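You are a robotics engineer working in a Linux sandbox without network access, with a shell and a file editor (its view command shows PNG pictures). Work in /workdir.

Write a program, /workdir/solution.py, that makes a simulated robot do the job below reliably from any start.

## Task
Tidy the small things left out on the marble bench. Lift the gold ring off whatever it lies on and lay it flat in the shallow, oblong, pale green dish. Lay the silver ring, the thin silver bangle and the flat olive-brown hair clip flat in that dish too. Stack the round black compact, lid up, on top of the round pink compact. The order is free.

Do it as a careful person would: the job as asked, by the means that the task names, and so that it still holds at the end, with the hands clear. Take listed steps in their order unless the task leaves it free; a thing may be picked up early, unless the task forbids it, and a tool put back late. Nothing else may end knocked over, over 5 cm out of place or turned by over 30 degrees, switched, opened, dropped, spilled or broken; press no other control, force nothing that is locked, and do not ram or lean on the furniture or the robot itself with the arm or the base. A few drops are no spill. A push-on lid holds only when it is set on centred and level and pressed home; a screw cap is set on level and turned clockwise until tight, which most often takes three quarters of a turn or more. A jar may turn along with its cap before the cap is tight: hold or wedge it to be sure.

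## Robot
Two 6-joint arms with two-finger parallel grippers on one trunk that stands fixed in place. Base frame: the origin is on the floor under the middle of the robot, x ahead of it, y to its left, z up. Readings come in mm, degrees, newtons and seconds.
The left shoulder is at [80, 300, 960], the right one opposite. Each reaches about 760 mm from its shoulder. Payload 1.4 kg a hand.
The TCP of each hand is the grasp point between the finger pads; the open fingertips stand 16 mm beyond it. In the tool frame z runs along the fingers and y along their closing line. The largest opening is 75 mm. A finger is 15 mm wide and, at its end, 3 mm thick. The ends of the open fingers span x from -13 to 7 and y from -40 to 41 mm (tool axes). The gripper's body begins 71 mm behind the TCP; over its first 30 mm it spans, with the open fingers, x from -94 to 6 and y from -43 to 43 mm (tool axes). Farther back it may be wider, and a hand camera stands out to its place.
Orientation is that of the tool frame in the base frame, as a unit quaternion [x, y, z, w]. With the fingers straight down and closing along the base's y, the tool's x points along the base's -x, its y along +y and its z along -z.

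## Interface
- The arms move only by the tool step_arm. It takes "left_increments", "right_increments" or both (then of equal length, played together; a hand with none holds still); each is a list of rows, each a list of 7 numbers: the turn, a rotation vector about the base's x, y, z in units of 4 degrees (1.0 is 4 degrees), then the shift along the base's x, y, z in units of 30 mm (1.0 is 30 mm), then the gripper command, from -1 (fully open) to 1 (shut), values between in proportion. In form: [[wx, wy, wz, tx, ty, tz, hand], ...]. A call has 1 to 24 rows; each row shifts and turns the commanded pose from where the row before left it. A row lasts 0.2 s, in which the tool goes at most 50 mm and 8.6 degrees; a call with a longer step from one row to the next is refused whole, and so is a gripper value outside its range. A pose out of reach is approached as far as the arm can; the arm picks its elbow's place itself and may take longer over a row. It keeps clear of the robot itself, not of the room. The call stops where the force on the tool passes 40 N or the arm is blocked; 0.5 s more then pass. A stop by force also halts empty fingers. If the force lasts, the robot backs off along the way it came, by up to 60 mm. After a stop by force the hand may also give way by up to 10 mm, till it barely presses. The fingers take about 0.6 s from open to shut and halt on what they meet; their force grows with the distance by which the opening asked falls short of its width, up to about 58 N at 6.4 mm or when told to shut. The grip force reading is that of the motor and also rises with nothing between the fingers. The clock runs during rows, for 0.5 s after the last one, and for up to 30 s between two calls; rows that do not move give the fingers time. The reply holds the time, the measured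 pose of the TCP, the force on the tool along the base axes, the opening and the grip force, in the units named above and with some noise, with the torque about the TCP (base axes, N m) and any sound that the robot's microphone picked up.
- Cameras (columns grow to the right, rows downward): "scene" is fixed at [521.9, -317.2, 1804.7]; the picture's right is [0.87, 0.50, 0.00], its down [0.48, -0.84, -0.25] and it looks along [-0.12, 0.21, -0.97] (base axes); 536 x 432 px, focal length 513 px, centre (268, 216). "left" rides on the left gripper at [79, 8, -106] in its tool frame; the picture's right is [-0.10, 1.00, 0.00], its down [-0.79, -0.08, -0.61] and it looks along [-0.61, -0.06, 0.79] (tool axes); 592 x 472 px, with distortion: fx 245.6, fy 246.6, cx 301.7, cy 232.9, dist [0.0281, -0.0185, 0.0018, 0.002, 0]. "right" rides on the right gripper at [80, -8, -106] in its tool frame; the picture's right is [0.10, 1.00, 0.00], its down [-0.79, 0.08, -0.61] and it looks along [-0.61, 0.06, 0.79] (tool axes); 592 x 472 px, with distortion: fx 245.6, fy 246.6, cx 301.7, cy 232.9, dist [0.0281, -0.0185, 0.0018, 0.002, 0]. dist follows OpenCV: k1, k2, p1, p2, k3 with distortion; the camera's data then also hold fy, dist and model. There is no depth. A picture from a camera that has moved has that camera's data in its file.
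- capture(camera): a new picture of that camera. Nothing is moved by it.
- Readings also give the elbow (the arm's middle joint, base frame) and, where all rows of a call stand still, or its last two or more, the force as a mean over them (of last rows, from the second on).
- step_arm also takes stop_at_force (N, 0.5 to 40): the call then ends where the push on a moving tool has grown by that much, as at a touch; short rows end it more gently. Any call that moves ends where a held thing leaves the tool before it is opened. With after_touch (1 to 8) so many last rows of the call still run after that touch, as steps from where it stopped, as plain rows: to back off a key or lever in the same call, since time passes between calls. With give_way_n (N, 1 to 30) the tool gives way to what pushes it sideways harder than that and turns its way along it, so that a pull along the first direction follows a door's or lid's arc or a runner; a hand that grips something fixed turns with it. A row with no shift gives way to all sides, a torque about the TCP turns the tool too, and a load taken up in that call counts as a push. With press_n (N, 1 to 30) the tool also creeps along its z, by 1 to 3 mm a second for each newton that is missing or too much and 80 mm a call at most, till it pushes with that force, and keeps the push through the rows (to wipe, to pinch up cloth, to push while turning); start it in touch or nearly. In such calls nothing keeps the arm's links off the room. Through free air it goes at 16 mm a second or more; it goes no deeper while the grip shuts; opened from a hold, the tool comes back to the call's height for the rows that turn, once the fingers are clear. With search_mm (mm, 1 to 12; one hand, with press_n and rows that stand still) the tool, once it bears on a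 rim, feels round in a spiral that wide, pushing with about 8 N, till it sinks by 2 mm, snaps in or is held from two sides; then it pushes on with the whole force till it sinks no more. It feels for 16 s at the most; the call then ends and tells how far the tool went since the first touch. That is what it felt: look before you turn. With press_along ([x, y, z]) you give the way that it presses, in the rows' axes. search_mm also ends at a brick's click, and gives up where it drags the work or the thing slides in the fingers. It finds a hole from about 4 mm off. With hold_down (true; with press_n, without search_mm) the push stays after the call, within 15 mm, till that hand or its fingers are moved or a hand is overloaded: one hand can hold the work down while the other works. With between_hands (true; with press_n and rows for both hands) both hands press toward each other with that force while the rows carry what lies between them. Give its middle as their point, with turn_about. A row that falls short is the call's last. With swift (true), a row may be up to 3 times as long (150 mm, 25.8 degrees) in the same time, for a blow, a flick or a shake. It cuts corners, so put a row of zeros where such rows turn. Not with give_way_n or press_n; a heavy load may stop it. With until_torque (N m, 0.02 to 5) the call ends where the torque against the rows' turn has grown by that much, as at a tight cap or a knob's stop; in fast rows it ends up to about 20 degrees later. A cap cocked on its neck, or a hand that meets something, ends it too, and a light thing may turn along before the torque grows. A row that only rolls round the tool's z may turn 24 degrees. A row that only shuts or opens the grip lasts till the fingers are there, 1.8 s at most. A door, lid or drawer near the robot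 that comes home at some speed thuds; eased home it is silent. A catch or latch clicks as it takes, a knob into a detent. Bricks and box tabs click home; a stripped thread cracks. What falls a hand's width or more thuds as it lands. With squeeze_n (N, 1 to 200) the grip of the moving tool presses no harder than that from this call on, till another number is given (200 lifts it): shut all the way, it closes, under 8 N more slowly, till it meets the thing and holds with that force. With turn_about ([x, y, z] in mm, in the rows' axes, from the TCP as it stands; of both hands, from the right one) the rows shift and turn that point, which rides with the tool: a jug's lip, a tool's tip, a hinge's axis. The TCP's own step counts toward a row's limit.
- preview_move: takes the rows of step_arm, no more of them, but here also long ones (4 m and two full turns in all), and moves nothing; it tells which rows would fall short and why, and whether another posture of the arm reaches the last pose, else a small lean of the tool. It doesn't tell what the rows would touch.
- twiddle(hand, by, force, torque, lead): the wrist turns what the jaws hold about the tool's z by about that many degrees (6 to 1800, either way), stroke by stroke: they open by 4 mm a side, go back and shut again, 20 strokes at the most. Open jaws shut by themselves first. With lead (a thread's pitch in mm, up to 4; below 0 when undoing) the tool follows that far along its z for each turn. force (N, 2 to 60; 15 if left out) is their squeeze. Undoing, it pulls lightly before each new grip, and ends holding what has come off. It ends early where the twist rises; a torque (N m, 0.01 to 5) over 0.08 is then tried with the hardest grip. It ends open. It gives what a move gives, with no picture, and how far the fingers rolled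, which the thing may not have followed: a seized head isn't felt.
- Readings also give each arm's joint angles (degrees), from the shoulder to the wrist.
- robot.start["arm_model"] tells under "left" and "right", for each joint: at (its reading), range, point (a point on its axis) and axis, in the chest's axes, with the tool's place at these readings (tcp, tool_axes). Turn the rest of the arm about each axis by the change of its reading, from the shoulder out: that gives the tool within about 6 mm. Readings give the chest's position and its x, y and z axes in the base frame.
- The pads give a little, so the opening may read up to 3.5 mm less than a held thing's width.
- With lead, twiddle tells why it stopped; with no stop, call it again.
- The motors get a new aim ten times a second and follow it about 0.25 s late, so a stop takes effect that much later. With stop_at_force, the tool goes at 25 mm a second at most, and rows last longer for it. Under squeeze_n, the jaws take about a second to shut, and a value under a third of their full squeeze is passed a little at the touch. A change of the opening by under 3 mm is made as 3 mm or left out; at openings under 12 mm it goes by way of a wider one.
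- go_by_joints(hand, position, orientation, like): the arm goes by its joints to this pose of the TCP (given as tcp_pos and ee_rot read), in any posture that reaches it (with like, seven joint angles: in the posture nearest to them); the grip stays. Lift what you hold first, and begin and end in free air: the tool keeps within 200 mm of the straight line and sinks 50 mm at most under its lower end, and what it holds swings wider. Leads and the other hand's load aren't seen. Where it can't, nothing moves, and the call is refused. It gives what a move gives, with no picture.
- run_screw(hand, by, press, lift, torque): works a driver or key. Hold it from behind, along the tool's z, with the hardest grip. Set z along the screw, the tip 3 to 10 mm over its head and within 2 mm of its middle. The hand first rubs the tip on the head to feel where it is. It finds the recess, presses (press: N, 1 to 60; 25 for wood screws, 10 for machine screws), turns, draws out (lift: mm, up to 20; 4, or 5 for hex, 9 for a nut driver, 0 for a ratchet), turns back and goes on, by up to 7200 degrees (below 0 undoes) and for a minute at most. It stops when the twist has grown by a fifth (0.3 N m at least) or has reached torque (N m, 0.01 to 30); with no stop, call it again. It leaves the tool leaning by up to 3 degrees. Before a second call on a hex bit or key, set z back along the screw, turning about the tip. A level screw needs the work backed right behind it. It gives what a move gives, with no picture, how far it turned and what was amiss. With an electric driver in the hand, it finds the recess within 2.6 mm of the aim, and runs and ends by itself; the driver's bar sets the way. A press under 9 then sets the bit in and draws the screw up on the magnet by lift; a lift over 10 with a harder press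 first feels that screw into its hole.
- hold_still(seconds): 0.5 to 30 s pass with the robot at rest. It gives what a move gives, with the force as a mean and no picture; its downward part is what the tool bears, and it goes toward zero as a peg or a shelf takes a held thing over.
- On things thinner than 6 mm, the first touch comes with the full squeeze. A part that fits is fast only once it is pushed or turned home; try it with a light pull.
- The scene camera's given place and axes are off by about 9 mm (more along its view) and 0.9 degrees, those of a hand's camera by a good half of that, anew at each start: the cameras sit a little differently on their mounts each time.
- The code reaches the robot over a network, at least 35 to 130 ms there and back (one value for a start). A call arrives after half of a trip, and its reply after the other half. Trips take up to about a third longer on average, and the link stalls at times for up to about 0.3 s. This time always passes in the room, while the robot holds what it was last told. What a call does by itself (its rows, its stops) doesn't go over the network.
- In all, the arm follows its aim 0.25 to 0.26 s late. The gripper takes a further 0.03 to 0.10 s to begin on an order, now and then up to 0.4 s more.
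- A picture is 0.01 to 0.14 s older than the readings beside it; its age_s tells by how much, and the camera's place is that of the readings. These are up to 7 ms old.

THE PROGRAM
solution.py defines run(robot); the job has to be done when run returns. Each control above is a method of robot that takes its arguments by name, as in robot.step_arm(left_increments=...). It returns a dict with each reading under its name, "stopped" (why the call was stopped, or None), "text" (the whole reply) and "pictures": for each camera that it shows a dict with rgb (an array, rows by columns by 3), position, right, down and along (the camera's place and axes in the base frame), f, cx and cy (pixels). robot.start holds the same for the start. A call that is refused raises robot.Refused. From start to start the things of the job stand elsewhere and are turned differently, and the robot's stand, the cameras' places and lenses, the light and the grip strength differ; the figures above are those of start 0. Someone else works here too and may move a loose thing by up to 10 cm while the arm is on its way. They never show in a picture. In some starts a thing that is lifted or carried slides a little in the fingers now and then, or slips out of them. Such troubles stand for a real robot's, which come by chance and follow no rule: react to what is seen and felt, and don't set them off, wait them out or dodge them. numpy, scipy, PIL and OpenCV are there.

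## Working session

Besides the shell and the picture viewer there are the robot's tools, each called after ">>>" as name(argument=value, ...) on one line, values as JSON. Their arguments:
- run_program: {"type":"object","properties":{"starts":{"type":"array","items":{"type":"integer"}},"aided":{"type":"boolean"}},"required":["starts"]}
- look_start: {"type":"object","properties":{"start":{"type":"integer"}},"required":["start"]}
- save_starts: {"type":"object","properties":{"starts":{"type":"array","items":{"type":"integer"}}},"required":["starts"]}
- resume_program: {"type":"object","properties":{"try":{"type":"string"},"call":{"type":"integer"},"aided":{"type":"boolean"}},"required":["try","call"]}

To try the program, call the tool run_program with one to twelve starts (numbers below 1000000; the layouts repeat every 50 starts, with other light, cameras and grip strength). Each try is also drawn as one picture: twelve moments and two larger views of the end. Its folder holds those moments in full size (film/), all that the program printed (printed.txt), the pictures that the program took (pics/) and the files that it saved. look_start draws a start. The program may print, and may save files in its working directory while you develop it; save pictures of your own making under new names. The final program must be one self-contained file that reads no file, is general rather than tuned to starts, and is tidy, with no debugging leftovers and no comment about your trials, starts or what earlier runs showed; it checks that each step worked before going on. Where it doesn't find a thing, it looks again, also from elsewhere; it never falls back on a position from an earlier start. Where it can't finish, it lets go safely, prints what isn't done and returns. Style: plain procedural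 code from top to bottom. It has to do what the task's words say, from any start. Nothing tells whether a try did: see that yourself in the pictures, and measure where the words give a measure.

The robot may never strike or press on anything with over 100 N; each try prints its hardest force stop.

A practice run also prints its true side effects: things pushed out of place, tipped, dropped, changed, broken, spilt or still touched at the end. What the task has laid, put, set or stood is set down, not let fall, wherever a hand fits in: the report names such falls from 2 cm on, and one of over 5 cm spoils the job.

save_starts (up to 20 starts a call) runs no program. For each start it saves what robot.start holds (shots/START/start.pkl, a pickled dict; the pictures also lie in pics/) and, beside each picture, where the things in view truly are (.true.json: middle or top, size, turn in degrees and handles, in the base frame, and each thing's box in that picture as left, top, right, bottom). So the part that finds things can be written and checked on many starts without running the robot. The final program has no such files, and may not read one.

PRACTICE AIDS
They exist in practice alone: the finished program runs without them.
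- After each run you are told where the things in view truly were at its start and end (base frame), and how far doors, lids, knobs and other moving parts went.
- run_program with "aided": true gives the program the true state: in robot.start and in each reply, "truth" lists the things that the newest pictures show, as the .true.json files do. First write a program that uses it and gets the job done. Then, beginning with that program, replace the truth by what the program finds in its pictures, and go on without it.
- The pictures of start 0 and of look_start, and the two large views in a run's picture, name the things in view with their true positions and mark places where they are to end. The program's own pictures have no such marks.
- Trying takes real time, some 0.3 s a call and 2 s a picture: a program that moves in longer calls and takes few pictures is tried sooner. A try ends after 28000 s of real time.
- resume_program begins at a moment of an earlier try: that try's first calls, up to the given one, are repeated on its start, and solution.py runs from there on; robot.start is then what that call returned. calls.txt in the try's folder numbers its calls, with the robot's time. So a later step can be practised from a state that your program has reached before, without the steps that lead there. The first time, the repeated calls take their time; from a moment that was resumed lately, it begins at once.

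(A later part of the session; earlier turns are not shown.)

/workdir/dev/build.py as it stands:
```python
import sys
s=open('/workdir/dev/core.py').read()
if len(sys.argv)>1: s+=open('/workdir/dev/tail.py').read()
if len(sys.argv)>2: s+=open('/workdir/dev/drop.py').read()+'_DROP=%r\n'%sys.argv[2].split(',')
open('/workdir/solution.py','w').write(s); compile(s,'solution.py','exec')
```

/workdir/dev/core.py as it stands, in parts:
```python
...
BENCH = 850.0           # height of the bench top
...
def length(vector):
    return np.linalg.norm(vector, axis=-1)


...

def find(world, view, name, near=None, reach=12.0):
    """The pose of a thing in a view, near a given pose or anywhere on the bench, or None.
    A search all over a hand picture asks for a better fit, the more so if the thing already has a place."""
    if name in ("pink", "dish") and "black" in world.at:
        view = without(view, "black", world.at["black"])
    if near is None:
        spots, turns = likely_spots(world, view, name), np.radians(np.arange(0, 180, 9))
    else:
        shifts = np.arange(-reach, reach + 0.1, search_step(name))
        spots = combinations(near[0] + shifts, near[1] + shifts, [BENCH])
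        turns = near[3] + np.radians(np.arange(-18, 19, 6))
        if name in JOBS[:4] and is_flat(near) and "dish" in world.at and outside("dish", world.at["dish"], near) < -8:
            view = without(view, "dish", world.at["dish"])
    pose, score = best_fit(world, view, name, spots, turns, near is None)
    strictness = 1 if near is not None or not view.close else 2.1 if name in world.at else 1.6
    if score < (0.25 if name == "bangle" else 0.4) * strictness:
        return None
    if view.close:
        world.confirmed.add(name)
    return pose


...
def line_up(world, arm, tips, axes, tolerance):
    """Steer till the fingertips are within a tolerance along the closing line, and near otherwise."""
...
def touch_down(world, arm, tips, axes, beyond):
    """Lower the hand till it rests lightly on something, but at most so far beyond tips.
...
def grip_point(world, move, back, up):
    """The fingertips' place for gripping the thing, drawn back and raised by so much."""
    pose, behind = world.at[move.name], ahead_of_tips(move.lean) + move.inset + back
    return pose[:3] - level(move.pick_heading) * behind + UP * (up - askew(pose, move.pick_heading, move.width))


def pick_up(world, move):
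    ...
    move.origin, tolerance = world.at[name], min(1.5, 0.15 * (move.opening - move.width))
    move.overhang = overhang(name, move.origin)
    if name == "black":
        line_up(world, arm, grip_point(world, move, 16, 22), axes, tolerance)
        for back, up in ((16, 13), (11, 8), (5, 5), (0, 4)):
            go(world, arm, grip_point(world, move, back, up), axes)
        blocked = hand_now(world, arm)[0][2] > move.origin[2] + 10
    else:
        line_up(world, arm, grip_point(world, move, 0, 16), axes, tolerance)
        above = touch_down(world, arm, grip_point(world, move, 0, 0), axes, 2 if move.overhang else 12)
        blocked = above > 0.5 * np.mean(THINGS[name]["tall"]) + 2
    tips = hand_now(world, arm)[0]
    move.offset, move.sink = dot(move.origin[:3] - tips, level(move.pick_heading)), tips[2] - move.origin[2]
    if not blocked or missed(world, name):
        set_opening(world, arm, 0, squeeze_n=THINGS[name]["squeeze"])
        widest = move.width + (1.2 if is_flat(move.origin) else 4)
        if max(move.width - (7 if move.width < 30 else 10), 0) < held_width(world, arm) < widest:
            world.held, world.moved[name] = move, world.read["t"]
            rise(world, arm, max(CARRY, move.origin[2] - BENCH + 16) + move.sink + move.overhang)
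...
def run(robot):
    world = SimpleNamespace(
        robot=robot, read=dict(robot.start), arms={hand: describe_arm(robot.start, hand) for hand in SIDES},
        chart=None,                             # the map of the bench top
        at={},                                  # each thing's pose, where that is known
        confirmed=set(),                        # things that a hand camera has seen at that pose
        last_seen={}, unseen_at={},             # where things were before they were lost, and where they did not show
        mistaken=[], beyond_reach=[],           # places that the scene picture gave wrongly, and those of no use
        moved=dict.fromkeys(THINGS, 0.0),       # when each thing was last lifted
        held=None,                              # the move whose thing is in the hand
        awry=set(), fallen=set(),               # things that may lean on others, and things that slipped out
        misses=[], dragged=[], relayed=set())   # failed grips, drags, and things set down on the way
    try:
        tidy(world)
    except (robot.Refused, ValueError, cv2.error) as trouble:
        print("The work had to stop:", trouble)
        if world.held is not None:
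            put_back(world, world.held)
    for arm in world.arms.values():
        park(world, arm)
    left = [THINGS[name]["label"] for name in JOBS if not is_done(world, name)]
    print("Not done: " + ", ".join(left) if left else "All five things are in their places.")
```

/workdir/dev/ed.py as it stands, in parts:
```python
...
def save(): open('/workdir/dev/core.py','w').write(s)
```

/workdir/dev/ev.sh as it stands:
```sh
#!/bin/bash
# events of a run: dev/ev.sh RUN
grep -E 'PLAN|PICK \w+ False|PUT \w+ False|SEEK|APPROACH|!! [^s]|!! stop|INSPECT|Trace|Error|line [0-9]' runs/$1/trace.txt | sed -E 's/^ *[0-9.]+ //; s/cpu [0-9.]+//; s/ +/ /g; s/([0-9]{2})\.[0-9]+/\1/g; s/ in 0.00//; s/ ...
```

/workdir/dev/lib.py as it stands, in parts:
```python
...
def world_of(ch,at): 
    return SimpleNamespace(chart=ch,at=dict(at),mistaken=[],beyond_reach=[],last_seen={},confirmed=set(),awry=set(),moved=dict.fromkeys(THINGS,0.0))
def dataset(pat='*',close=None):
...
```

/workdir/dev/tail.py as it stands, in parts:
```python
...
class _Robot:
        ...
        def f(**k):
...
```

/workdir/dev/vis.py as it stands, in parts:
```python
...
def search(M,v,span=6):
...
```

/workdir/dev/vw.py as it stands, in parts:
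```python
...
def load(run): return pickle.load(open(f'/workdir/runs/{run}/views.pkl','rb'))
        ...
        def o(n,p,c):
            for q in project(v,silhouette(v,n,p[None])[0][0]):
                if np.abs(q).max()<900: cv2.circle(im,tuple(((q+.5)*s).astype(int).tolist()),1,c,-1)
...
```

```bash
cd /workdir && cmp dev/core.py bak/core16.py && python3 dev/build.py; cd dev && python3 chk.py 038; cd ..; for s in 43 119 154; do echo == $s; bash dev/ev.sh 038_start$s; done; echo; for r in runs/038*; do echo -n "${r#*start}: "; awk '/PLAN (gold|silver)/{n=$4; for(i=1;i<=NF;i++) if($i=="lean") l=$(i+1)} /opening 0.00/{if(n!=""){printf "%s l%s w%s; ", n, l, $6; n=""}} /PLAN (black|clip|bangle)/{n=""}' $r/trace.txt; echo; done
```

```text
start41 b 5/4 c 2/9 s 20/12 g 11/4 stack 3.0 dz 18 | fit 0.68 F 12
start43 b 6/-2 c 6/9 s 26/17 g 0/-1 stack 1.4 dz 18 | fit 0.78 F 15 ; c124 !! stop 1 (right ha ; c127 PICK gold False 35.00 z 71.32
start87 b 0/5 c 11/13 s 24/17 g 5/5 stack 1.4 dz 18 | fit 0.85 F 13
start91 b 6/6 c 4/6 s 25/15 g 15/6 stack 3.0 dz 18 | fit 0.68 F 15 ; c144 APPROACH failed black
start93 b 7/9 c 7/7 s 26/16 g 4/7 stack 3.0 dz 18 | fit 0.71 F 15
start108 b 4/6 c 9/13 s 23/16 g 8/6 stack 1.0 dz 18 | fit 0.66 F 13 ; c53 APPROACH failed clip
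start113 b 6/2 c 2/11 s 26/16 g 14/3 stack 1.4 dz 18 | fit 0.70 F 12
start119 b 5/14 c 7/13 s 25/17 g -1/13 stack 3.6 dz 18 | fit 0.62 F 16
start126 b 2/1 c 5/16 s 26/16 g 8/1 stack 2.8 dz 18 | fit 0.76 F 12 ; c52 APPROACH failed clip ; c147 APPROACH failed gold
start143 b 1/11 c 8/6 s 27/10 g 6/6 stack 2.2 dz 18 | fit 0.72 F 13 ; c145 APPROACH failed black
start154 b 7/8 c 5/9 s 26/16 g 1/9 stack 2.0 dz 18 | fit 0.71 F 16 ; c121 PUT gold False ; c122 !! stop 1 (right ha
start164 b 6/7 c 5/8 s 23/14 g 2/7 stack 2.0 dz 18 | fit 0.73 F 15 ; c142 APPROACH failed black
== 43
c18 PLAN bangle right cost 14 lean 49 w 66 pick 3 place [674 -69 854 21d] h 21 
c47 PLAN clip left cost 22 lean 49 w 12 in 16 pick 315 place [672 -7.4 854 -18d] h -18 
c80 PLAN silver right cost 11 lean 49 w 23 pick 26 place [675 -63 854 21d] h 21 
c111 PLAN gold right cost 51 lean 49 w 22 pick 32 place [651 -24 854 25d] h 25 
c124 !!  1 (right hand): slip
c127 PICK gold False 35 z 71
c130 SEEK gold [551 8.9 868 0d]
c130 PLAN gold right cost 51 lean 49 w 22 pick 17 place [651 -24 854 25d] h 25 
c160 PLAN black left cost 1.80 lean 37 w 70 pick -17 place [559 14 868 -30d] h -30 
c196 INSPECT done: ['bangle', 'clip', 'silver', 'gold', 'black'] missing []
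== 119
c18 PLAN bangle left cost 21 lean 52 w 66 pick -47 place [656 65 854 9d] h 9 
c51 PLAN clip left cost 13 lean 49 w 12 pick -36 place [655 4.5 854 163d] h -17 
c79 PLAN silver left cost 4.50 lean 43 w 23 pick -39 place [652 72 854 -12d] h -12 
c108 PLAN gold left cost 37 lean 52 w 22 pick -22 place [684 27 854 -6d] h -6 
c148 PLAN gold left cost 38 lean 52 w 22 pick -22 place [689 39 854 -40d] h -40 
c187 PLAN black left cost 0.52 lean 22 w 70 pick -11 place [546 104 868 -22d] h -22 
c221 INSPECT done: ['bangle', 'clip', 'silver', 'gold', 'black'] missing []
== 154
c16 PLAN bangle right cost 10 lean 46 w 66 pick 10 place [645 -50 854 23d] h 23 
c44 PLAN clip left cost 15 lean 49 w 12 pick -28 place [643 15 854 163d] h -17 
c75 PLAN silver right cost 8.55 lean 49 w 23 pick 19 place [648 -49 854 23d] h 23 
c106 PLAN gold right cost 27 lean 49 w 22 pick 35 place [622 -3.8 854 19d] h 19 
c121 PUT gold False
c122 !!  1 (right hand): slip
c126 SEEK gold [531 31 868 0d]
c126 PLAN gold left cost 26 lean 49 w 22 pick -30 place [622 -6.5 854 -11d] h -11 
c160 PLAN black left cost 2.52 lean 43 w 70 pick -10 place [535 27 868 -30d] h -30 
c194 INSPECT done: ['bangle', 'clip', 'silver', 'gold', 'black'] missing []

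108: silver l37 w21.90; gold l43 w20.70; 
113: silver l43 w22.10; gold l40 w20.50; 
119: silver l43 w22.10; gold l52 w20.20; gold l52 w20.40; 
126: silver l28 w21.60; gold l40 w21.20; 
143: silver l49 w22.00; gold l49 w21.00; 
154: silver l49 w21.80; gold l49 w20.80; gold l49 w20.10; 
164: silver l49 w22.00; gold l52 w21.00; 
41: silver l40 w22.00; gold l43 w21.30; 
43: silver l49 w21.80; gold l49 w0.00; gold l49 w20.50; 
87: silver l33 w21.20; gold l43 w20.90; 
91: silver l37 w21.80; gold l43 w21.10; 
93: silver l49 w21.80; gold l52 w21.10; 
```

```bash
cd /workdir && for s in 43 119 154; do echo == $s; awk '/PLAN gold/{p=1} /PLAN black/{p=0} p' runs/038_start$s/trace.txt | cut -c1-150 | sed -E 's/ cpu [0-9.]+//; s/ +/ /g' | head -${N:-62}; grep -E ' tips (left|right)' runs/038_start$s/trace.txt | head -2; done
```

```text
== 43
190.8 c111 PLAN gold right cost 51.49 lean 49 w 22 in 0.00 pick 32 place [651.6 -24.2 854.0 25d] h 25 
193.9 c112 go z 88.0 elb 78 miss fwd 0.2 side -0.2 up -2.0 F [7.1, 3.9, -0.3]
195.0 c114 look 17 r fit 0.90 n 11 tips [545.8 5.9 938.4] roll 0.1 scale 0.017
195.0 c114 find gold v17 [561.8 15.4 868.0 0d] (1.00,1.00,1.00) d [1.4 0.4]
197.2 c115 go z 39.0 elb 79 miss fwd 1.4 side -1.5 up -3.5 F [-5.0, -2.4, 0.9]
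198.3 c117 look 18 r fit 0.86 n 12 tips [559.4 15.3 892.4] roll -0.1 scale 0.018
198.3 c117 find gold v18 [562.6 16.6 868.0 0d] (1.00,1.00,1.00) d [0.8 1.1]
200.0 c118 go z 34.0 elb 80 miss fwd -0.1 side 0.4 up -1.0 F [-0.2, 0.2, 2.2]
201.6 c119 go z 26.0 elb 81 miss fwd -0.4 side 1.2 up 1.8 F [-1.0, 0.4, 1.2]
203.0 c120 go z 20.7 elb 81 miss fwd 0.0 side -0.9 up -0.4 F [-6.3, -4.4, 0.3]
204.4 c121 go z 17.6 elb 81 miss fwd -1.5 side 1.1 up -2.9 F [-0.2, -0.2, 2.6]
205.8 c122 go z 17.0 elb 82 miss fwd -4.6 side -0.7 up -3.4 F [1.8, 1.1, 3.6]
206.5 c123 touch 2.90 miss fwd -4.7 side 0.7 [-2.6, -1.6, -1.6]
206.5 c124 !! stopped in row 1 (right hand): the held thing left the tool; the commanded pose is now the measured one []
208.9 c124 opening 0.00 -> 0.00 45.10
209.9 c125 opening 35.00 -> 35.00 0.00
211.9 c126 go z 52.0 elb 78 miss fwd 1.7 side -0.5 up 6.5 F [-0.5, 0.0, -3.2]
213.2 c127 go z 70.0 elb 74 miss fwd -0.4 side 0.1 up -1.3 F [-0.6, 0.0, -2.6]
213.2 c127 PICK gold False 35.00 z 71.32
213.2 c127 T[542, 24, 871] y-103 tilt0
215.6 c128 go z 125.0 elb 50 miss fwd 51.0 side 1.7 up -3.1 F [-5.6, -2.9, -2.8]
216.7 c130 look 19 r fit 0.91 n 13 tips [487.9 -30.8 977.5] roll -0.2 scale 0.024
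216.7 c130 tips right [3.1 2.4 15.3]
216.7 c130 find gold v19 [551.7 8.9 868.0 0d] (1.00,1.00,1.00) ALL
216.7 c130 find pink v19 [559.8 14.2 850.0 0d] (0.93,1.00,1.00) d [-0.1 -0.6]
216.7 c130 SEEK gold [551.7 8.9 868.0 0d]
216.7 c130 PLAN gold right cost 51.62 lean 49 w 22 in 0.00 pick 17 place [651.6 -24.2 854.0 25d] h 25 
220.4 c131 go z 88.0 elb 79 miss fwd 0.2 side 0.4 up 1.5 F [-2.8, -1.7, -0.9]
221.5 c133 look 20 r fit 0.90 n 14 tips [536.7 1.7 936.1] roll -0.1 scale 0.023
221.5 c133 find gold v20 [553.6 9.1 868.0 0d] (1.00,1.00,1.00) d [1.9 0.2]
223.7 c134 go z 39.0 elb 80 miss fwd 0.9 side -0.1 up -1.2 F [-2.2, -2.1, 1.4]
224.8 c136 look 21 r fit 0.88 n 15 tips [552.0 9.5 890.1] roll -0.2 scale 0.026
224.8 c136 find gold v21 [554.9 8.9 868.0 0d] (1.00,1.00,1.00) d [1.3 -0.2]
226.6 c137 go z 34.0 elb 82 miss fwd 0.1 side 0.8 up 0.2 F [-0.7, 0.6, 1.2]
228.1 c138 go z 25.1 elb 82 miss fwd -0.8 side -0.6 up -2.6 F [-0.4, 0.6, 1.8]
229.5 c139 go z 22.4 elb 83 miss fwd 0.2 side 0.3 up 0.3 F [0.5, -0.3, 1.1]
230.9 c140 go z 18.6 elb 83 miss fwd -1.7 side -0.2 up -1.3 F [-5.5, -3.9, -0.1]
232.3 c141 go z 16.5 elb 84 miss fwd -4.1 side -1.3 up -3.5 F [-3.1, -2.6, 1.1]
233.1 c142 touch 2.25 miss fwd -4.1 side -1.1 [-2.6, -1.2, 0.0]
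235.1 c143 opening 0.00 -> 20.50 16.40
236.7 c144 go z 36.2 elb 82 miss fwd 5.9 side 2.0 up 7.1 F [1.5, 1.8, -1.5]
237.6 c145 go z 36.2 elb 81 miss fwd 0.1 side 0.8 up 0.9 F [-0.6, 0.1, -1.3]
237.6 c145 PICK gold True 20.10 z 35.34
237.6 c145 T[536, 20, 884] y-100 tilt4
240.8 c146 go z 36.2 elb 49 miss fwd -1.4 side -2.1 up -7.0 F [-8.1, -3.6, -1.7]
240.8 c146 carry True w 20.10 T[638, -3, 893] y-93 tilt3
241.9 c148 look 22 r fit 0.90 n 16 tips [654.9 -19.5 893.1] roll 0.3 scale 0.025
241.9 c148 find dish v22 [678.3 -48.0 850.0 89d] (0.92,1.00,1.00) d [0.0 -2.4]
244.1 c149 go z 32.2 elb 50 miss fwd 0.8 side 0.4 up 0.1 F [0.8, 1.5, 1.5]
245.7 c150 go z 23.2 elb 52 miss fwd -0.5 side 0.2 up -0.8 F [3.9, 2.7, 1.2]
247.3 c151 go z 15.0 elb 54 miss fwd -0.1 side 0.1 up -0.3 F [1.8, 0.4, 1.7]
248.7 c152 go z 10.3 elb 55 miss fwd -2.8 side -0.7 up -4.8 F [2.1, 0.9, 3.0]
250.1 c153 go z 10.2 elb 54 miss fwd -2.5 side -0.5 up -4.9 F [3.5, 1.6, 2.3]
251.5 c154 go z 10.2 elb 54 miss fwd -2.4 side 0.8 up -4.6 F [2.5, 1.5, 3.1]
252.3 c155 touch 8.81 miss fwd 0.7 side 0.6 [-6.1, -2.9, -1.0]
253.3 c156 opening 29.00 -> 29.00 0.00
255.5 c157 go z 39.6 elb 48 miss fwd 1.2 side -0.3 up 4.1 F [-2.1, -1.2, -2.1]
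257.4 c158 go z 80.5 elb 53 miss fwd 1.0 side 0.7 up 3.2 F [2.6, 2.1, -0.4]
257.4 c158 PUT gold True
257.4 c158 T[636, -12, 857] y-92 tilt0
258.5 c160 look 23 r fit 0.91 n 17 tips [630.1 -38.5 926.6] roll -0.2 scale 0.024
258.5 c160 find dish v23 [678.4 -46.4 850.0 89d] (0.88,1.00,1.00) d [0.1 1.6]
 25.4 c11 tips left [5.0 -5.5 12.5]
 44.4 c18 tips right [3.1 2.4 15.3]
== 119
183.7 c108 PLAN gold left cost 37.49 lean 52 w 22 in 0.00 pick -22 place [684.4 27.4 854.0 -6d] h -6 
186.9 c109 go z 88.0 elb 107 miss fwd 0.9 side -0.9 up -3.4 F [5.2, -3.1, 0.3]
187.9 c111 look 18 l fit 0.91 n 16 tips [530.6 110.8 942.9] roll -0.1 scale -0.033
187.9 c111 find gold v18 [544.9 105.4 868.0 0d] (1.00,1.00,1.00) d [-0.7 0.7]
190.1 c112 go z 39.0 elb 112 miss fwd 0.9 side 0.6 up -1.5 F [-1.6, 0.0, 2.5]
191.2 c114 look 19 l fit 0.79 n 17 tips [543.0 106.2 891.1] roll 0.2 scale -0.033
191.2 c114 find gold v19 [543.3 106.6 868.0 0d] (0.98,1.00,1.00) d [-1.6 1.1]
193.0 c115 go z 34.0 elb 112 miss fwd 1.6 side 0.3 up 1.7 F [-3.9, 0.7, 0.6]
194.5 c116 go z 24.4 elb 112 miss fwd -1.7 side 0.4 up -0.6 F [-0.2, -0.2, 1.4]
195.9 c117 go z 21.2 elb 113 miss fwd -0.7 side 0.3 up -0.9 F [1.0, 0.1, 2.4]
197.3 c118 go z 18.6 elb 113 miss fwd -0.8 side -0.5 up -0.9 F [-3.1, -0.7, 3.0]
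198.7 c119 go z 16.0 elb 114 miss fwd -2.5 side 0.5 up -3.1 F [-2.0, 0.2, 2.5]
199.5 c120 touch 1.57 miss fwd -2.5 side 0.4 [-1.1, 0.6, 1.0]
201.3 c121 opening 0.00 -> 20.20 15.30
202.8 c122 go z 35.6 elb 112 miss fwd 3.9 side -0.3 up 5.1 F [0.3, 0.9, -5.2]
202.8 c122 PICK gold True 20.20 z 30.46
202.8 c122 T[546, 132, 881] y-90 tilt2
203.8 c123 go z 35.6 elb 111 miss fwd -0.5 side 0.3 up -0.5 F [0.9, -0.4, -1.9]
206.0 c124 go z 35.6 elb 86 miss fwd -0.1 side -1.2 up -3.4 F [-5.3, 2.7, 0.6]
209.8 c125 go z 35.6 elb 41 miss fwd -0.1 side 0.5 up 0.1 F [-13.6, 6.8, -1.0]
209.8 c125 carry True w 20.20 T[689, 52, 887] y-73 tilt1
210.9 c127 look 20 l fit 0.96 n 18 tips [683.8 29.1 885.6] roll -0.2 scale -0.039
210.9 c127 find dish v20 [658.1 49.8 850.0 94d] (0.57,1.00,1.00) d [-2.3 4.3]
212.5 c128 go z 35.6 elb 42 miss fwd -0.3 side -0.6 up 4.2 F [9.1, -4.2, -0.4]
212.5 c128 carry True w 20.20 T[687, 51, 881] y-74 tilt1
213.6 c130 look 21 l fit 0.94 n 19 tips [682.1 28.0 880.5] roll 0.1 scale -0.039
213.6 c130 find dish v21 [663.0 46.2 850.0 91d] (0.82,1.00,1.00) d [4.9 -3.6]
214.7 c131 go z 35.6 elb 42 miss fwd 0.8 side 0.2 up 2.6 F [2.2, -0.5, -1.9]
216.9 c132 go z 35.6 elb 35 miss fwd -0.8 side 1.0 up -7.9 F [-10.5, 4.9, -1.2]
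216.9 c132 carry True w 20.20 T[692, 48, 895] y-74 tilt0
218.0 c134 look 22 l fit 0.96 n 20 tips [687.7 25.0 893.5] roll -0.2 scale -0.043
218.0 c134 find dish v22 [657.2 50.2 850.0 93d] (0.63,1.00,1.00) d [-5.8 4.0]
221.1 c135 go z 35.6 elb 45 miss fwd 1.9 side -1.6 up 8.4 F [9.2, -4.3, 0.4]
221.1 c135 carry True w 20.20 T[682, 51, 877] y-74 tilt2
222.2 c137 look 23 l fit 0.92 n 21 tips [676.2 28.8 876.8] roll 0.5 scale -0.041
222.2 c137 find dish v23 [662.2 45.2 850.0 91d] (0.77,1.00,1.00) d [5.0 -5.0]
223.8 c138 go z 35.6 elb 43 miss fwd -1.6 side 0.2 up -5.8 F [-5.7, 2.6, -2.6]
227.3 c139 go z 35.6 elb 86 miss fwd 1.9 side 3.0 up 2.5 F [6.4, -4.1, -1.3]
229.5 c140 go z 35.6 elb 110 miss fwd -0.6 side -0.5 up -0.4 F [4.2, -2.1, -0.1]
229.5 c140 carry True w 20.20 T[551, 130, 887] y-90 tilt1
231.3 c141 go z 27.0 elb 112 miss fwd 0.0 side -0.5 up -3.1 F [1.3, -1.0, 2.9]
232.9 c142 go z 24.3 elb 112 miss fwd -0.1 side 0.5 up 0.0 F [-2.3, 0.9, 1.2]
234.3 c143 go z 20.8 elb 112 miss fwd 0.3 side -0.1 up 0.6 F [-2.1, 0.9, 1.1]
234.3 c143 touch 0.67 miss fwd 0.3 side -0.1 [-2.1, 0.9, 1.1]
235.3 c144 opening 29.20 -> 29.20 0.00
237.5 c145 go z 46.2 elb 110 miss fwd -0.1 side -0.3 up 3.3 F [0.7, -0.7, -2.5]
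239.4 c146 go z 87.9 elb 108 miss fwd -0.0 side -0.4 up -1.6 F [0.0, 0.5, -2.2]
239.4 c146 PUT gold True
239.4 c146 T[551, 131, 871] y-90 tilt0
240.5 c148 look 24 l fit 0.91 n 22 tips [529.3 112.6 938.9] roll 0.2 scale -0.036
240.5 c148 find gold v24 [545.8 106.4 868.0 0d] (1.00,1.00,1.00) d [-0.1 1.0]
240.5 c148 PLAN gold left cost 38.73 lean 52 w 22 in 0.00 pick -22 place [689.4 39.9 854.0 -40d] h -40 
242.2 c149 go z 88.0 elb 108 miss fwd 0.0 side 1.0 up -0.2 F [-4.8, 0.8, 0.1]
243.4 c151 look 25 l fit 0.92 n 23 tips [530.6 111.3 938.7] roll -0.3 scale -0.036
243.4 c151 find gold v25 [544.5 106.9 868.0 0d] (1.00,1.00,1.00) d [-1.3 0.6]
245.6 c152 go z 39.0 elb 111 miss fwd -0.2 side 0.7 up -2.8 F [0.3, 0.2, 2.1]
246.7 c154 look 26 l fit 0.79 n 24 tips [543.6 107.0 892.1] roll -0.2 scale -0.037
246.7 c154 find gold v26 [544.3 106.7 868.0 0d] (0.99,1.00,1.00) d [-0.2 -0.2]
248.4 c155 go z 34.0 elb 112 miss fwd -0.2 side -0.2 up 0.1 F [0.4, -0.5, 2.5]
250.2 c156 go z 25.2 elb 113 miss fwd -0.3 side -0.7 up 0.4 F [0.6, -0.2, 2.1]
251.6 c157 go z 21.0 elb 113 miss fwd 0.8 side 0.1 up -0.3 F [0.8, -0.5, 2.6]
253.0 c158 go z 17.8 elb 114 miss fwd -0.6 side -0.5 up -2.0 F [-0.9, 0.2, 1.7]
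 25.1 c11 tips left [2.0 -1.8 20.1]
 44.5 c18 tips right [2.1 -4.9 17.1]
== 154
183.5 c106 PLAN gold right cost 27.29 lean 49 w 22 in 0.00 pick 35 place [622.8 -3.8 854.0 19d] h 19 
186.5 c107 go z 88.0 elb 80 miss fwd -2.8 side 0.8 up -2.0 F [4.8, 3.1, 0.2]
187.5 c109 look 17 r fit 0.91 n 11 tips [523.7 16.0 938.7] roll -0.1 scale -0.018
187.5 c109 find gold v17 [534.8 27.3 868.0 0d] (1.00,1.00,1.00) d [0.2 0.4]
189.7 c110 go z 39.0 elb 84 miss fwd 1.2 side -0.8 up -3.5 F [-0.2, -1.0, 2.8]
190.9 c112 look 18 r fit 0.88 n 12 tips [532.3 26.5 893.2] roll -0.2 scale -0.020
190.9 c112 find gold v18 [534.3 27.0 868.0 0d] (1.00,1.00,1.00) d [-0.4 -0.3]
192.8 c113 go z 34.0 elb 82 miss fwd -1.2 side 0.6 up -0.1 F [-5.0, -3.0, -0.7]
194.6 c114 go z 25.3 elb 84 miss fwd 0.9 side 0.3 up 0.3 F [1.4, -0.3, 2.4]
196.0 c115 go z 21.2 elb 84 miss fwd -0.1 side 0.3 up -0.1 F [-0.9, -0.1, 2.4]
197.4 c116 go z 17.7 elb 85 miss fwd -0.6 side -1.4 up -1.2 F [1.0, -0.1, 2.8]
198.7 c117 go z 15.5 elb 85 miss fwd -1.7 side 0.0 up -3.1 F [-1.9, -1.8, 2.8]
199.5 c118 touch 0.98 miss fwd -1.7 side 0.3 [-3.1, -2.6, 0.7]
201.3 c119 opening 0.00 -> 20.80 15.30
202.9 c120 go z 35.0 elb 83 miss fwd 3.7 side 0.5 up 8.4 F [0.4, -0.4, -2.6]
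203.9 c121 go z 35.0 elb 82 miss fwd -0.6 side 0.0 up -1.3 F [1.3, 1.0, -1.7]
203.9 c121 PICK gold True 17.50 z 36.24
203.9 c121 T[542, 26, 874] y-98 tilt14
203.9 c121 carry False w 17.50 T[542, 26, 874] y-98 tilt14
203.9 c121 PUT gold False
203.9 c121 T[542, 26, 874] y-98 tilt14
203.9 c122 !! stopped in row 1 (right hand): the held thing left the tool; the commanded pose is now the measured one []
204.8 c122 go z 52.0 elb 82 miss fwd -0.2 side 1.1 up 13.0 F [-2.2, -0.8, -1.0]
206.3 c123 go z 70.0 elb 78 miss fwd 1.6 side -1.1 up 5.0 F [-4.1, -3.0, -3.4]
208.7 c124 go z 125.0 elb 50 miss fwd 44.6 side 1.3 up -4.9 F [-5.5, -3.1, -3.2]
209.8 c126 look 19 r fit 0.90 n 13 tips [467.0 -20.1 979.3] roll 0.1 scale -0.012
209.8 c126 tips right [3.9 -3.3 15.2]
209.8 c126 find gold v19 [531.8 31.0 868.0 0d] (1.00,1.00,1.00) ALL
209.8 c126 find dish v19 [649.3 -30.2 850.0 91d] (0.95,1.00,1.00) d [-1.0 0.0]
209.8 c126 find pink v19 [535.1 27.0 850.0 0d] (0.96,1.00,1.00) d [-0.1 -0.7]
209.8 c126 SEEK gold [531.8 31.0 868.0 0d]
209.8 c126 PLAN gold left cost 26.63 lean 49 w 22 in 0.00 pick -30 place [622.1 -6.5 854.0 -11d] h -11 
222.5 c129 go z 88.0 elb 94 miss fwd 3.0 side -1.4 up 2.8 F [-7.3, 5.0, -1.8]
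223.5 c131 look 20 l fit 0.84 n 7 tips [515.6 42.7 935.1] roll 0.3 scale -0.018
223.5 c131 find gold v20 [531.6 31.4 868.0 0d] (1.00,1.00,1.00) d [-0.2 0.4]
225.7 c132 go z 39.0 elb 95 miss fwd 0.6 side -0.0 up -0.9 F [-4.3, 2.6, 0.2]
226.8 c134 look 21 l fit 0.86 n 8 tips [530.2 32.5 890.4] roll 0.2 scale -0.019
226.8 c134 find gold v21 [531.0 31.9 868.0 0d] (1.00,1.00,1.00) d [-0.6 0.4]
228.7 c135 go z 31.4 elb 96 miss fwd -2.8 side 1.3 up -3.1 F [0.4, -0.2, 1.7]
230.5 c136 go z 25.5 elb 96 miss fwd -0.6 side 0.7 up 0.2 F [-1.2, 0.6, 2.1]
231.8 c137 go z 21.3 elb 97 miss fwd 0.5 side -0.4 up -0.4 F [-0.6, -0.8, 2.1]
233.2 c138 go z 18.2 elb 97 miss fwd -0.8 side 0.8 up -0.8 F [0.2, 0.1, 2.6]
234.6 c139 go z 15.6 elb 97 miss fwd -2.1 side -0.6 up -3.1 F [-0.7, 0.0, 2.8]
235.4 c140 touch 0.96 miss fwd -2.1 side -0.8 [-2.0, 1.0, 0.5]
237.2 c141 opening 0.00 -> 20.10 16.70
238.8 c142 go z 35.0 elb 96 miss fwd 3.6 side -1.0 up 6.2 F [-0.6, 0.2, -2.6]
239.7 c143 go z 35.0 elb 95 miss fwd 0.1 side -0.5 up 0.5 F [2.6, -1.5, -3.0]
239.7 c143 PICK gold True 20.10 z 34.43
239.7 c143 T[543, 35, 886] y-176 tilt1
243.1 c144 go z 35.0 elb 48 miss fwd -2.0 side 1.2 up -5.9 F [-7.2, 5.3, -0.4]
243.1 c144 carry True w 20.10 T[639, -6, 894] y-157 tilt0
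244.2 c146 look 22 l fit 0.93 n 9 tips [624.4 -7.6 891.0] roll -0.2 scale -0.018
244.2 c146 find dish v22 [650.0 -26.3 850.0 94d] (0.72,1.00,1.00) d [0.7 3.9]
246.1 c147 go z 31.0 elb 51 miss fwd 4.1 side -0.7 up 9.0 F [-10.4, 6.1, -1.6]
247.9 c148 go z 31.0 elb 48 miss fwd -2.5 side 1.3 up -9.1 F [-6.3, 3.8, -0.5]
249.7 c149 go z 31.0 elb 51 miss fwd 1.4 side -0.6 up 6.6 F [2.2, -1.0, 0.8]
251.3 c150 go z 31.0 elb 48 miss fwd -1.7 side -0.0 up -5.7 F [-1.0, 0.4, -0.1]
253.1 c151 go z 27.6 elb 51 miss fwd 1.4 side -0.3 up 4.3 F [5.0, -3.3, 0.3]
254.9 c152 go z 14.3 elb 52 miss fwd -1.6 side 0.5 up -5.6 F [-0.1, -0.1, 1.5]
256.5 c153 go z 11.7 elb 54 miss fwd 0.1 side -0.2 up 3.2 F [-2.6, 1.5, 0.0]
257.9 c154 go z 5.0 elb 54 miss fwd 0.4 side -0.4 up -2.7 F [0.5, -0.8, 2.5]
258.9 c155 go z 5.0 elb 54 miss fwd 0.4 side -0.0 up -0.0 F [0.5, -0.9, 1.2]
 22.8 c9 tips left [0.9 -5.9 17.0]
 41.7 c16 tips right [3.7 -3.3 15.6]
```

```bash
cd /workdir
cd dev && cat > rd.py <<'EOF'
# dish estimate error by view slope; skating per stalled press step
from lib import *; import re,os
rows=[]; sk=[]
for p in sorted(glob.glob('/workdir/runs/0[23]*_start*/trace.txt')):
    run=p.split('/')[-2]
    if int(run[:3]) not in (27,28,32,33,37,38): continue
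    D=load(run); F=[]
    for k,d in enumerate(D['views']):
        T=[t for t in d['truth'] or [] if t['name']=='jewellery dish' and 'centre' in t]
        for n,near,r in d['finds']:
            if n=='dish' and r is not None and d['close']:
                F.append((k,(d['place'][2]-850)/length((d['place']-r[:3])[:2]),r,T[0]['centre'] if T else None,d['place'][2]-850))
    T0=[f[3] for f in F if f[3] is not None]
    if T0 and np.ptp(T0,axis=0).max()<1.5:
        good=[f[2] for f in F if f[1]>0.7]
        if len(good)>=3:
            ref=np.median(good,0)
            for k,s,r,_,h in F: rows.append((s,r[0]-ref[0],r[1]-ref[1],np.degrees(np.sin(r[3]-good[0][3])),h))
    name=None; steps=[]
    for l in open(p):
        m=re.search(r'PLAN (\w+) (\w+) cost (\S+) lean (\d+)',l)
        if m: name,lean,steps=m[1],int(m[4]),[]
        m=re.search(r'go z (\S+) elb (\d+) miss fwd (\S+) side (\S+) up (\S+)',l)
        if m: steps.append([float(x) for x in m.groups()])
        m=re.search(r'touch (\S+) miss fwd (\S+)',l)
        if m and name and len(steps)>=3:
            S=np.array(steps); z=S[:,0]-S[:,4]; stalled=0
            while stalled<len(S)-1 and z[-2-stalled]-z[-1-stalled]<0.5*(z[-2-stalled]-S[-1-stalled,0]): stalled+=1
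            sk.append((name,lean,S[-1,1],stalled,S[-1-stalled,2],float(m[2]),float(m[1]),z[-1],run)); name=None
rows=np.array(rows)
for lo,hi in ((0,.3),(.3,.38),(.38,.45),(.45,.55),(.55,.7),(.7,1),(1,9)):
    R=rows[(rows[:,0]>=lo)&(rows[:,0]<hi)]
    if len(R): print('slope %.2f-%.2f n %3d h %.0f'%(lo,hi,len(R),R[:,4].mean()),*['%5.1f±%.1f'%(R[:,k].mean(),R[:,k].std()) for k in (1,2,3)],'p95 %.1f max %.1f'%(np.percentile(length(R[:,1:3]),95),length(R[:,1:3]).max()))
for lid in (True,False):
    for lo,hi in ((0,65),(65,85),(85,100),(100,140)):
        for st in (1,2):
            R=np.array([s[1:8] for s in sk if (s[7]>15)==lid and lo<=s[2]<hi and s[3]==st])
            if len(R): print('lid' if lid else 'bench','elbow',lo,hi,'stalls',st,'n',len(R),'lean %.0f before %.1f±%.1f after %.1f±%.1f touch %.1f'%(R[:,0].mean(),R[:,3].mean(),R[:,3].std(),R[:,4].mean(),R[:,4].std(),R[:,5].mean()))
pickle.dump(sk,open('/tmp/sk.pkl','wb'))
EOF
timeout 560 python3 rd.py
```

```text
slope 0.38-0.45 n   4 h 71  -0.1±0.6  -1.0±0.6   0.4±0.6 p95 1.7 max 1.7
slope 0.45-0.55 n  49 h 78   0.2±0.9  -0.4±1.9   0.0±0.8 p95 4.1 max 10.1
slope 0.55-0.70 n 123 h 99   0.1±0.6   0.2±1.1   0.1±0.7 p95 2.3 max 3.4
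slope 0.70-1.00 n 236 h 139   0.0±0.5  -0.1±1.1  -0.0±0.6 p95 2.0 max 7.9
slope 1.00-9.00 n  43 h 168  -0.1±0.6   0.0±1.5  -0.0±0.3 p95 2.9 max 8.3
lid elbow 0 65 stalls 1 n 1 lean 22 before -1.2±0.0 after -1.3±0.0 touch 1.0
lid elbow 65 85 stalls 1 n 7 lean 34 before -0.3±1.3 after -1.4±1.5 touch 1.0
lid elbow 65 85 stalls 2 n 4 lean 32 before -0.5±1.3 after -2.2±1.7 touch 1.6
lid elbow 85 100 stalls 1 n 13 lean 43 before -0.2±1.0 after -1.6±0.9 touch 1.7
lid elbow 85 100 stalls 2 n 9 lean 42 before 0.4±0.8 after -2.1±0.9 touch 2.0
lid elbow 100 140 stalls 1 n 22 lean 41 before -0.2±0.8 after -2.0±0.8 touch 1.7
lid elbow 100 140 stalls 2 n 17 lean 40 before 0.1±0.6 after -1.9±1.1 touch 2.6
bench elbow 0 65 stalls 1 n 1 lean 49 before -1.0±0.0 after -0.6±0.0 touch 2.2
bench elbow 0 65 stalls 2 n 3 lean 51 before -0.1±0.4 after -1.3±1.0 touch 2.1
bench elbow 65 85 stalls 1 n 27 lean 41 before 0.2±0.7 after -0.5±0.8 touch 2.1
bench elbow 65 85 stalls 2 n 9 lean 41 before 0.1±0.8 after -0.6±0.7 touch 2.3
bench elbow 85 100 stalls 1 n 27 lean 40 before -0.0±0.7 after -0.4±0.6 touch 1.7
bench elbow 85 100 stalls 2 n 18 lean 37 before 0.1±0.8 after -0.3±0.6 touch 2.6
bench elbow 100 140 stalls 1 n 69 lean 38 before 0.1±0.8 after -0.2±0.8 touch 2.0
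bench elbow 100 140 stalls 2 n 40 lean 35 before 0.1±0.8 after -0.2±0.8 touch 2.4
```

```bash
cd /workdir/dev && cat > re_.py <<'EOF'
# dish sights against an independent reference (similarity fit truth->map from the other things), raw and as running median
from lib import *; import re,os
K=dict(gold='gold ring',silver='silver ring',bangle='bangle',clip='hair clip'); rows=[]; moved=[]
for p in sorted(glob.glob('/workdir/runs/0[23]*_start*/trace.txt')):
    run=p.split('/')[-2]
    if int(run[:3]) not in (23,27,28,32,33,37,38): continue
    D=load(run); A=[];B=[]; F=[]; Td=[]
    for k,d in enumerate(D['views']):
        if not d['close']: continue
        T={t['name']:np.array(t['centre']) for t in d['truth'] or [] if 'centre' in t}
        if 'jewellery dish' in T: Td.append(T['jewellery dish'][:2])
        for n,near,r in d['finds']:
            if r is None: continue
            s=(d['place'][2]-r[2])/length((d['place']-r[:3])[:2])
            if n in('gold','silver','bangle') and K[n] in T and s>0.5 and near is not None: A.append(complex(*T[K[n]][:2])); B.append(complex(*r[:2]))
            if n=='dish' and Td: F.append((k,s,r,Td[-1],d['width']))
    if np.ptp(Td,axis=0).max()>3: moved.append((run,np.ptp(Td,axis=0)))
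    A,B=np.array(A),np.array(B); M=np.c_[A,np.ones(len(A))]; ok=np.ones(len(A),bool)
    for _ in range(3):
        c=np.linalg.lstsq(M[ok],B[ok],rcond=None)[0]; ok=np.abs(M@c-B)<max(2,2*np.median(np.abs(M@c-B)))
    S=[]
    for k,s,r,t,wd in F:
        ref=c[0]*complex(*t)+c[1]
        S=[o for o in S[-6:] if length(o[:2]-r[:2])<12 and abs(o[3]-r[3])<0.1]+[r]; m=np.median(S,0)
        e,em=complex(*r[:2])-ref,complex(*m[:2])-ref
        y=lambda q:np.degrees(np.arcsin(np.sin(2*(q[3]-np.pi/2-np.angle(c[0]))))/2)
        rows.append((s,e.real,e.imag,y(r),em.real,em.imag,y(m),len(S),int(run[:3]),int(run.split('start')[1]),k))
rows=np.array(rows); np.save('/tmp/re.npy',rows); print('dish moved:',moved)
for lo,hi in ((0,.38),(.38,.45),(.45,.55),(.55,.7),(.7,1),(1,9)):
    R=rows[(rows[:,0]>=lo)&(rows[:,0]<hi)]
    if len(R): print('slope %.2f-%.2f n %3d'%(lo,hi,len(R)),*['| '+' '.join('%4.1f±%.1f'%(R[:,k].mean(),R[:,k].std()) for k in (j,j+1,j+2))+' p95 %.1f max %.1f'%(np.percentile(length(R[:,j:j+2]),95),length(R[:,j:j+2]).max()) for j in (1,4)])
for r in rows[np.argsort(-length(rows[:,1:3]))[:14]]: print(np.round(r,1).tolist())
EOF
timeout 560 python3 re_.py
```

```text
dish moved: []
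slope 0.00-0.38 n  25 |  1.4±1.4  0.7±2.2  0.1±1.2 p95 4.9 max 5.6 |  1.0±1.0  0.1±1.2  0.1±0.5 p95 2.9 max 4.1
slope 0.38-0.45 n  41 |  0.7±1.5 -0.1±1.9  0.2±1.0 p95 4.3 max 7.7 |  0.7±1.1 -0.1±1.1 -0.0±0.6 p95 2.9 max 4.3
slope 0.45-0.55 n 102 |  0.2±1.3 -0.2±1.7  0.1±0.8 p95 3.8 max 8.9 |  0.3±1.0 -0.4±1.1 -0.1±0.4 p95 3.2 max 3.9
slope 0.55-0.70 n 214 | -0.1±0.9 -0.1±1.1  0.0±0.7 p95 2.8 max 4.1 |  0.0±0.7 -0.5±0.9 -0.1±0.5 p95 2.2 max 3.7
slope 0.70-1.00 n 320 | -0.1±0.6 -0.6±1.1 -0.2±0.5 p95 2.5 max 7.7 | -0.2±0.6 -0.6±0.7 -0.1±0.3 p95 2.1 max 3.6
slope 1.00-9.00 n  55 | -0.4±0.7 -0.5±1.4 -0.1±0.4 p95 2.5 max 8.1 | -0.2±0.6 -0.6±0.6 -0.1±0.2 p95 1.7 max 2.8
[0.5, 0.4, -8.9, -3.2, -0.8, -1.2, 0.0, 6.0, 27.0, 156.0, 20.0]
[1.2, 0.3, -8.1, -0.1, 0.2, 0.5, -0.3, 7.0, 28.0, 160.0, 19.0]
[0.4, 0.0, -7.7, 3.8, 2.7, -1.1, 0.7, 7.0, 38.0, 119.0, 27.0]
[0.9, -0.5, -7.7, -0.1, 0.5, -0.5, -0.6, 7.0, 32.0, 80.0, 19.0]
[0.5, -4.0, 4.8, 0.2, -0.9, -0.5, 0.2, 7.0, 27.0, 156.0, 19.0]
[0.3, 1.8, 5.3, -1.5, 2.1, 0.7, -0.1, 7.0, 27.0, 154.0, 21.0]
[0.4, 5.2, -1.1, 0.0, 2.7, -0.9, -0.3, 7.0, 38.0, 119.0, 21.0]
[0.5, -3.2, -4.0, 0.7, -0.9, -1.1, 0.4, 7.0, 27.0, 156.0, 22.0]
[0.4, 4.5, -2.1, 0.7, 2.7, -1.1, 0.0, 7.0, 38.0, 119.0, 23.0]
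[0.5, -3.4, 3.5, 1.5, 1.7, 3.5, 0.2, 3.0, 23.0, 119.0, 11.0]
[0.4, 1.6, 4.4, 0.4, 2.1, 3.5, 0.4, 3.0, 38.0, 119.0, 8.0]
[0.3, 4.6, 0.7, -0.1, 2.1, 0.7, 0.0, 6.0, 27.0, 154.0, 17.0]
[0.3, 4.6, 0.3, 2.4, 2.7, -1.1, 1.9, 7.0, 38.0, 119.0, 28.0]
[0.4, 1.7, 4.0, 0.2, 1.7, 4.0, 0.2, 1.0, 23.0, 119.0, 7.0]
```

```bash
cd /workdir/dev && cat > rf.py <<'EOF'
# first stalled step of each pick's touch-down that did not end it: forward slide in it, and how much further it sank later
import re,glob,numpy as np
rows=[]
for p in sorted(glob.glob('/workdir/runs/0[23]*_start*/trace.txt')):
    run=p.split('/')[-2]
    if int(run[:3]) not in (23,27,28,32,33,37,38): continue
    name=None; steps=[]
    for l in open(p):
        m=re.search(r'PLAN (\w+) (\w+) cost (\S+) lean (\d+)',l)
        if m: name,lean,steps=m[1],int(m[4]),[]
        m=re.search(r'find (\w+) v\d+ \[\S+ \S+ (\S+) ',l)
        if m and m[1]==name: floor=float(m[2])-850; steps=[]
        m=re.search(r'go z (\S+) elb (\d+) miss fwd (\S+) side (\S+) up (\S+)',l)
        if m: steps.append([float(x) for x in m.groups()])
        m=re.search(r'touch (\S+) miss fwd (\S+)',l)
        if m and name and len(steps)>=3:
            S=np.array(steps); z=S[:,0]-S[:,4]
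            for k in range(1,len(S)):
                step,sunk=z[k-1]-S[k,0],z[k-1]-z[k]
                if z[k]-floor<5 and step>3 and sunk<0.5*step:
                    rows.append((lean,floor>15,z[k]-floor,S[k-1,2],S[k,2],len(S)-1-k,z[k]-z[-1],float(m[2]),step-sunk,name in('gold','silver'))); break
            name=None
R=np.array(rows); print(len(R),'more steps',(R[:,5]>0).sum())
M=R[R[:,5]>0]
print('continued: further sink percentiles',np.percentile(M[:,6],[10,50,75,90,95,100]).round(1))
print('cases that sank >1.2 more: lean lid above fwd_before fwd_after n sink final pressed ring'); print(M[M[:,6]>1.2].round(1))
print('lid, continued:'); X=M[M[:,1]>0]; print(X[np.argsort(X[:,7])][:14].round(1))
for lo,hi in ((0,45),(46,60)):
    for lid in (0,1):
        X=R[(R[:,0]>=lo)&(R[:,0]<=hi)&(R[:,1]==lid)&(R[:,9]>0)]
        print('rings lean',lo,hi,'lid',lid,'n',len(X),'final fwd',np.percentile(X[:,7],[0,10,50,90,100]).round(1))
EOF
python3 rf.py
```

```text
312 more steps 118
continued: further sink percentiles [0.1 0.3 0.4 0.6 1.3 5.1]
cases that sank >1.2 more: lean lid above fwd_before fwd_after n sink final pressed ring
[[43.   0.   3.6  1.8 -1.1  1.   1.7 -1.1  2.4  0. ]
 [28.   1.   3.8  0.  -0.5  1.   1.4 -0.2  3.2  1. ]
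 [22.   0.  -1.8 -2.9 -3.2  3.   5.1 -4.3  2.7  0. ]
 [43.   1.   3.7  0.6 -1.8  2.   2.5 -2.7  1.8  1. ]
 [28.   1.   2.9  1.9 -2.5  1.   1.3 -2.6  4.   1. ]
 [43.   0.   4.2  0.9 -0.9  2.   2.9 -0.9  2.2  0. ]
 [37.   0.   4.7  1.4 -1.1  2.   2.3 -1.2  2.   0. ]]
lid, continued:
[[49.   1.   2.5  0.  -1.5  1.   0.1 -4.7  2.9  1. ]
 [43.   1.  -0.1  0.5 -2.5  1.  -0.1 -3.7  2.4  1. ]
 [40.   1.   1.8 -0.2 -1.3  1.   0.2 -3.6  2.1  1. ]
 [43.   1.   2.   0.3 -1.1  1.   0.1 -3.5  2.1  1. ]
 [43.   1.   2.6 -0.1 -0.7  1.   0.  -3.2  2.   1. ]
 [40.   1.   2.5  0.1 -1.8  1.   0.2 -3.1  2.   1. ]
 [43.   1.   1.7  0.5 -0.6  1.   0.4 -3.   1.9  1. ]
 [40.   1.   3.2 -0.1 -0.6  1.   0.1 -2.8  2.   1. ]
 [43.   1.   3.7  0.6 -1.8  2.   2.5 -2.7  1.8  1. ]
 [43.   1.   3.   0.1 -1.8  1.   0.2 -2.7  3.5  1. ]
 [28.   1.   2.9  1.9 -2.5  1.   1.3 -2.6  4.   1. ]
 [52.   1.   0.4  1.1 -0.4  1.   0.  -2.6  2.1  1. ]
 [43.   1.   2.3  0.1 -1.   1.   0.6 -2.5  2.   1. ]
 [43.   1.   2.2  1.1 -1.2  1.   0.1 -2.5  2.4  1. ]]
rings lean 0 45 lid 0 n 63 final fwd [-1.  -0.7 -0.1  0.7  1.5]
rings lean 0 45 lid 1 n 62 final fwd [-3.7 -3.2 -1.8 -0.3  0.5]
rings lean 46 60 lid 0 n 13 final fwd [-1.5 -1.2 -0.2  0.3  0.6]
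rings lean 46 60 lid 1 n 16 final fwd [-4.7 -3.7 -2.1 -1.  -0.6]
```

```bash
cd /workdir && python3 - <<'EOF'
p='dev/core.py'; s=open(p).read()
def rep(old,new):
    global s
    assert s.count(old)==1,old; s=s.replace(old,new)
rep('''def find(world, view, name, near=None, reach=12.0):
''','''def steadied(world, pose):
    """The median of this sight of the dish and of the last few that agree with it."""
    world.dish_sights = [earlier for earlier in world.dish_sights[-6:]
                         if length(earlier[:2] - pose[:2]) < 11 and abs(earlier[3] - pose[3]) < 0.1] + [pose]
    return np.median(world.dish_sights, 0)


def find(world, view, name, near=None, reach=12.0):
''')
rep('''        world.confirmed.add(name)
    return pose
''','''        world.confirmed.add(name)
    return steadied(world, pose) if name == "dish" and view.close else pose
''')
rep('''        line_up(world, arm, grip_point(world, move, 0, 16), axes, tolerance)
        above = touch_down(world, arm, grip_point(world, move, 0, 0), axes, 2 if move.overhang else 12)
''','''        skid = 1.3 * (move.lean > 0.82 and move.origin[2] > BENCH + 16)     # fingers that lean far skid ahead on a lid
        line_up(world, arm, grip_point(world, move, skid, 16), axes, tolerance)
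        above = touch_down(world, arm, grip_point(world, move, skid, 0), axes, 2 if move.overhang else 12)
''')
rep('''        confirmed=set(),                        # things that a hand camera has seen at that pose
''','''        confirmed=set(),                        # things that a hand camera has seen at that pose
        dish_sights=[],                         # the poses at which a hand camera has lately seen the dish
''')
open(p,'w').write(s)
p='dev/lib.py'; s=open(p).read(); s=s.replace("confirmed=set(),awry","confirmed=set(),dish_sights=[],awry"); open(p,'w').write(s)
EOF
awk 'length>120' dev/core.py; cp dev/core.py bak/core17.py; python3 dev/build.py dev; grep -n 'steadied\|skid\|dish_sights' dev/core.py
```

```text
870:def steadied(world, pose):
872:    world.dish_sights = [earlier for earlier in world.dish_sights[-6:]
874:    return np.median(world.dish_sights, 0)
896:    return steadied(world, pose) if name == "dish" and view.close else pose
1476:        skid = 1.3 * (move.lean > 0.82 and move.origin[2] > BENCH + 16)     # fingers that lean far skid ahead on a lid
1477:        line_up(world, arm, grip_point(world, move, skid, 16), axes, tolerance)
1478:        above = touch_down(world, arm, grip_point(world, move, skid, 0), axes, 2 if move.overhang else 12)
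1669:        dish_sights=[],                         # the poses at which a hand camera has lately seen the dish
```

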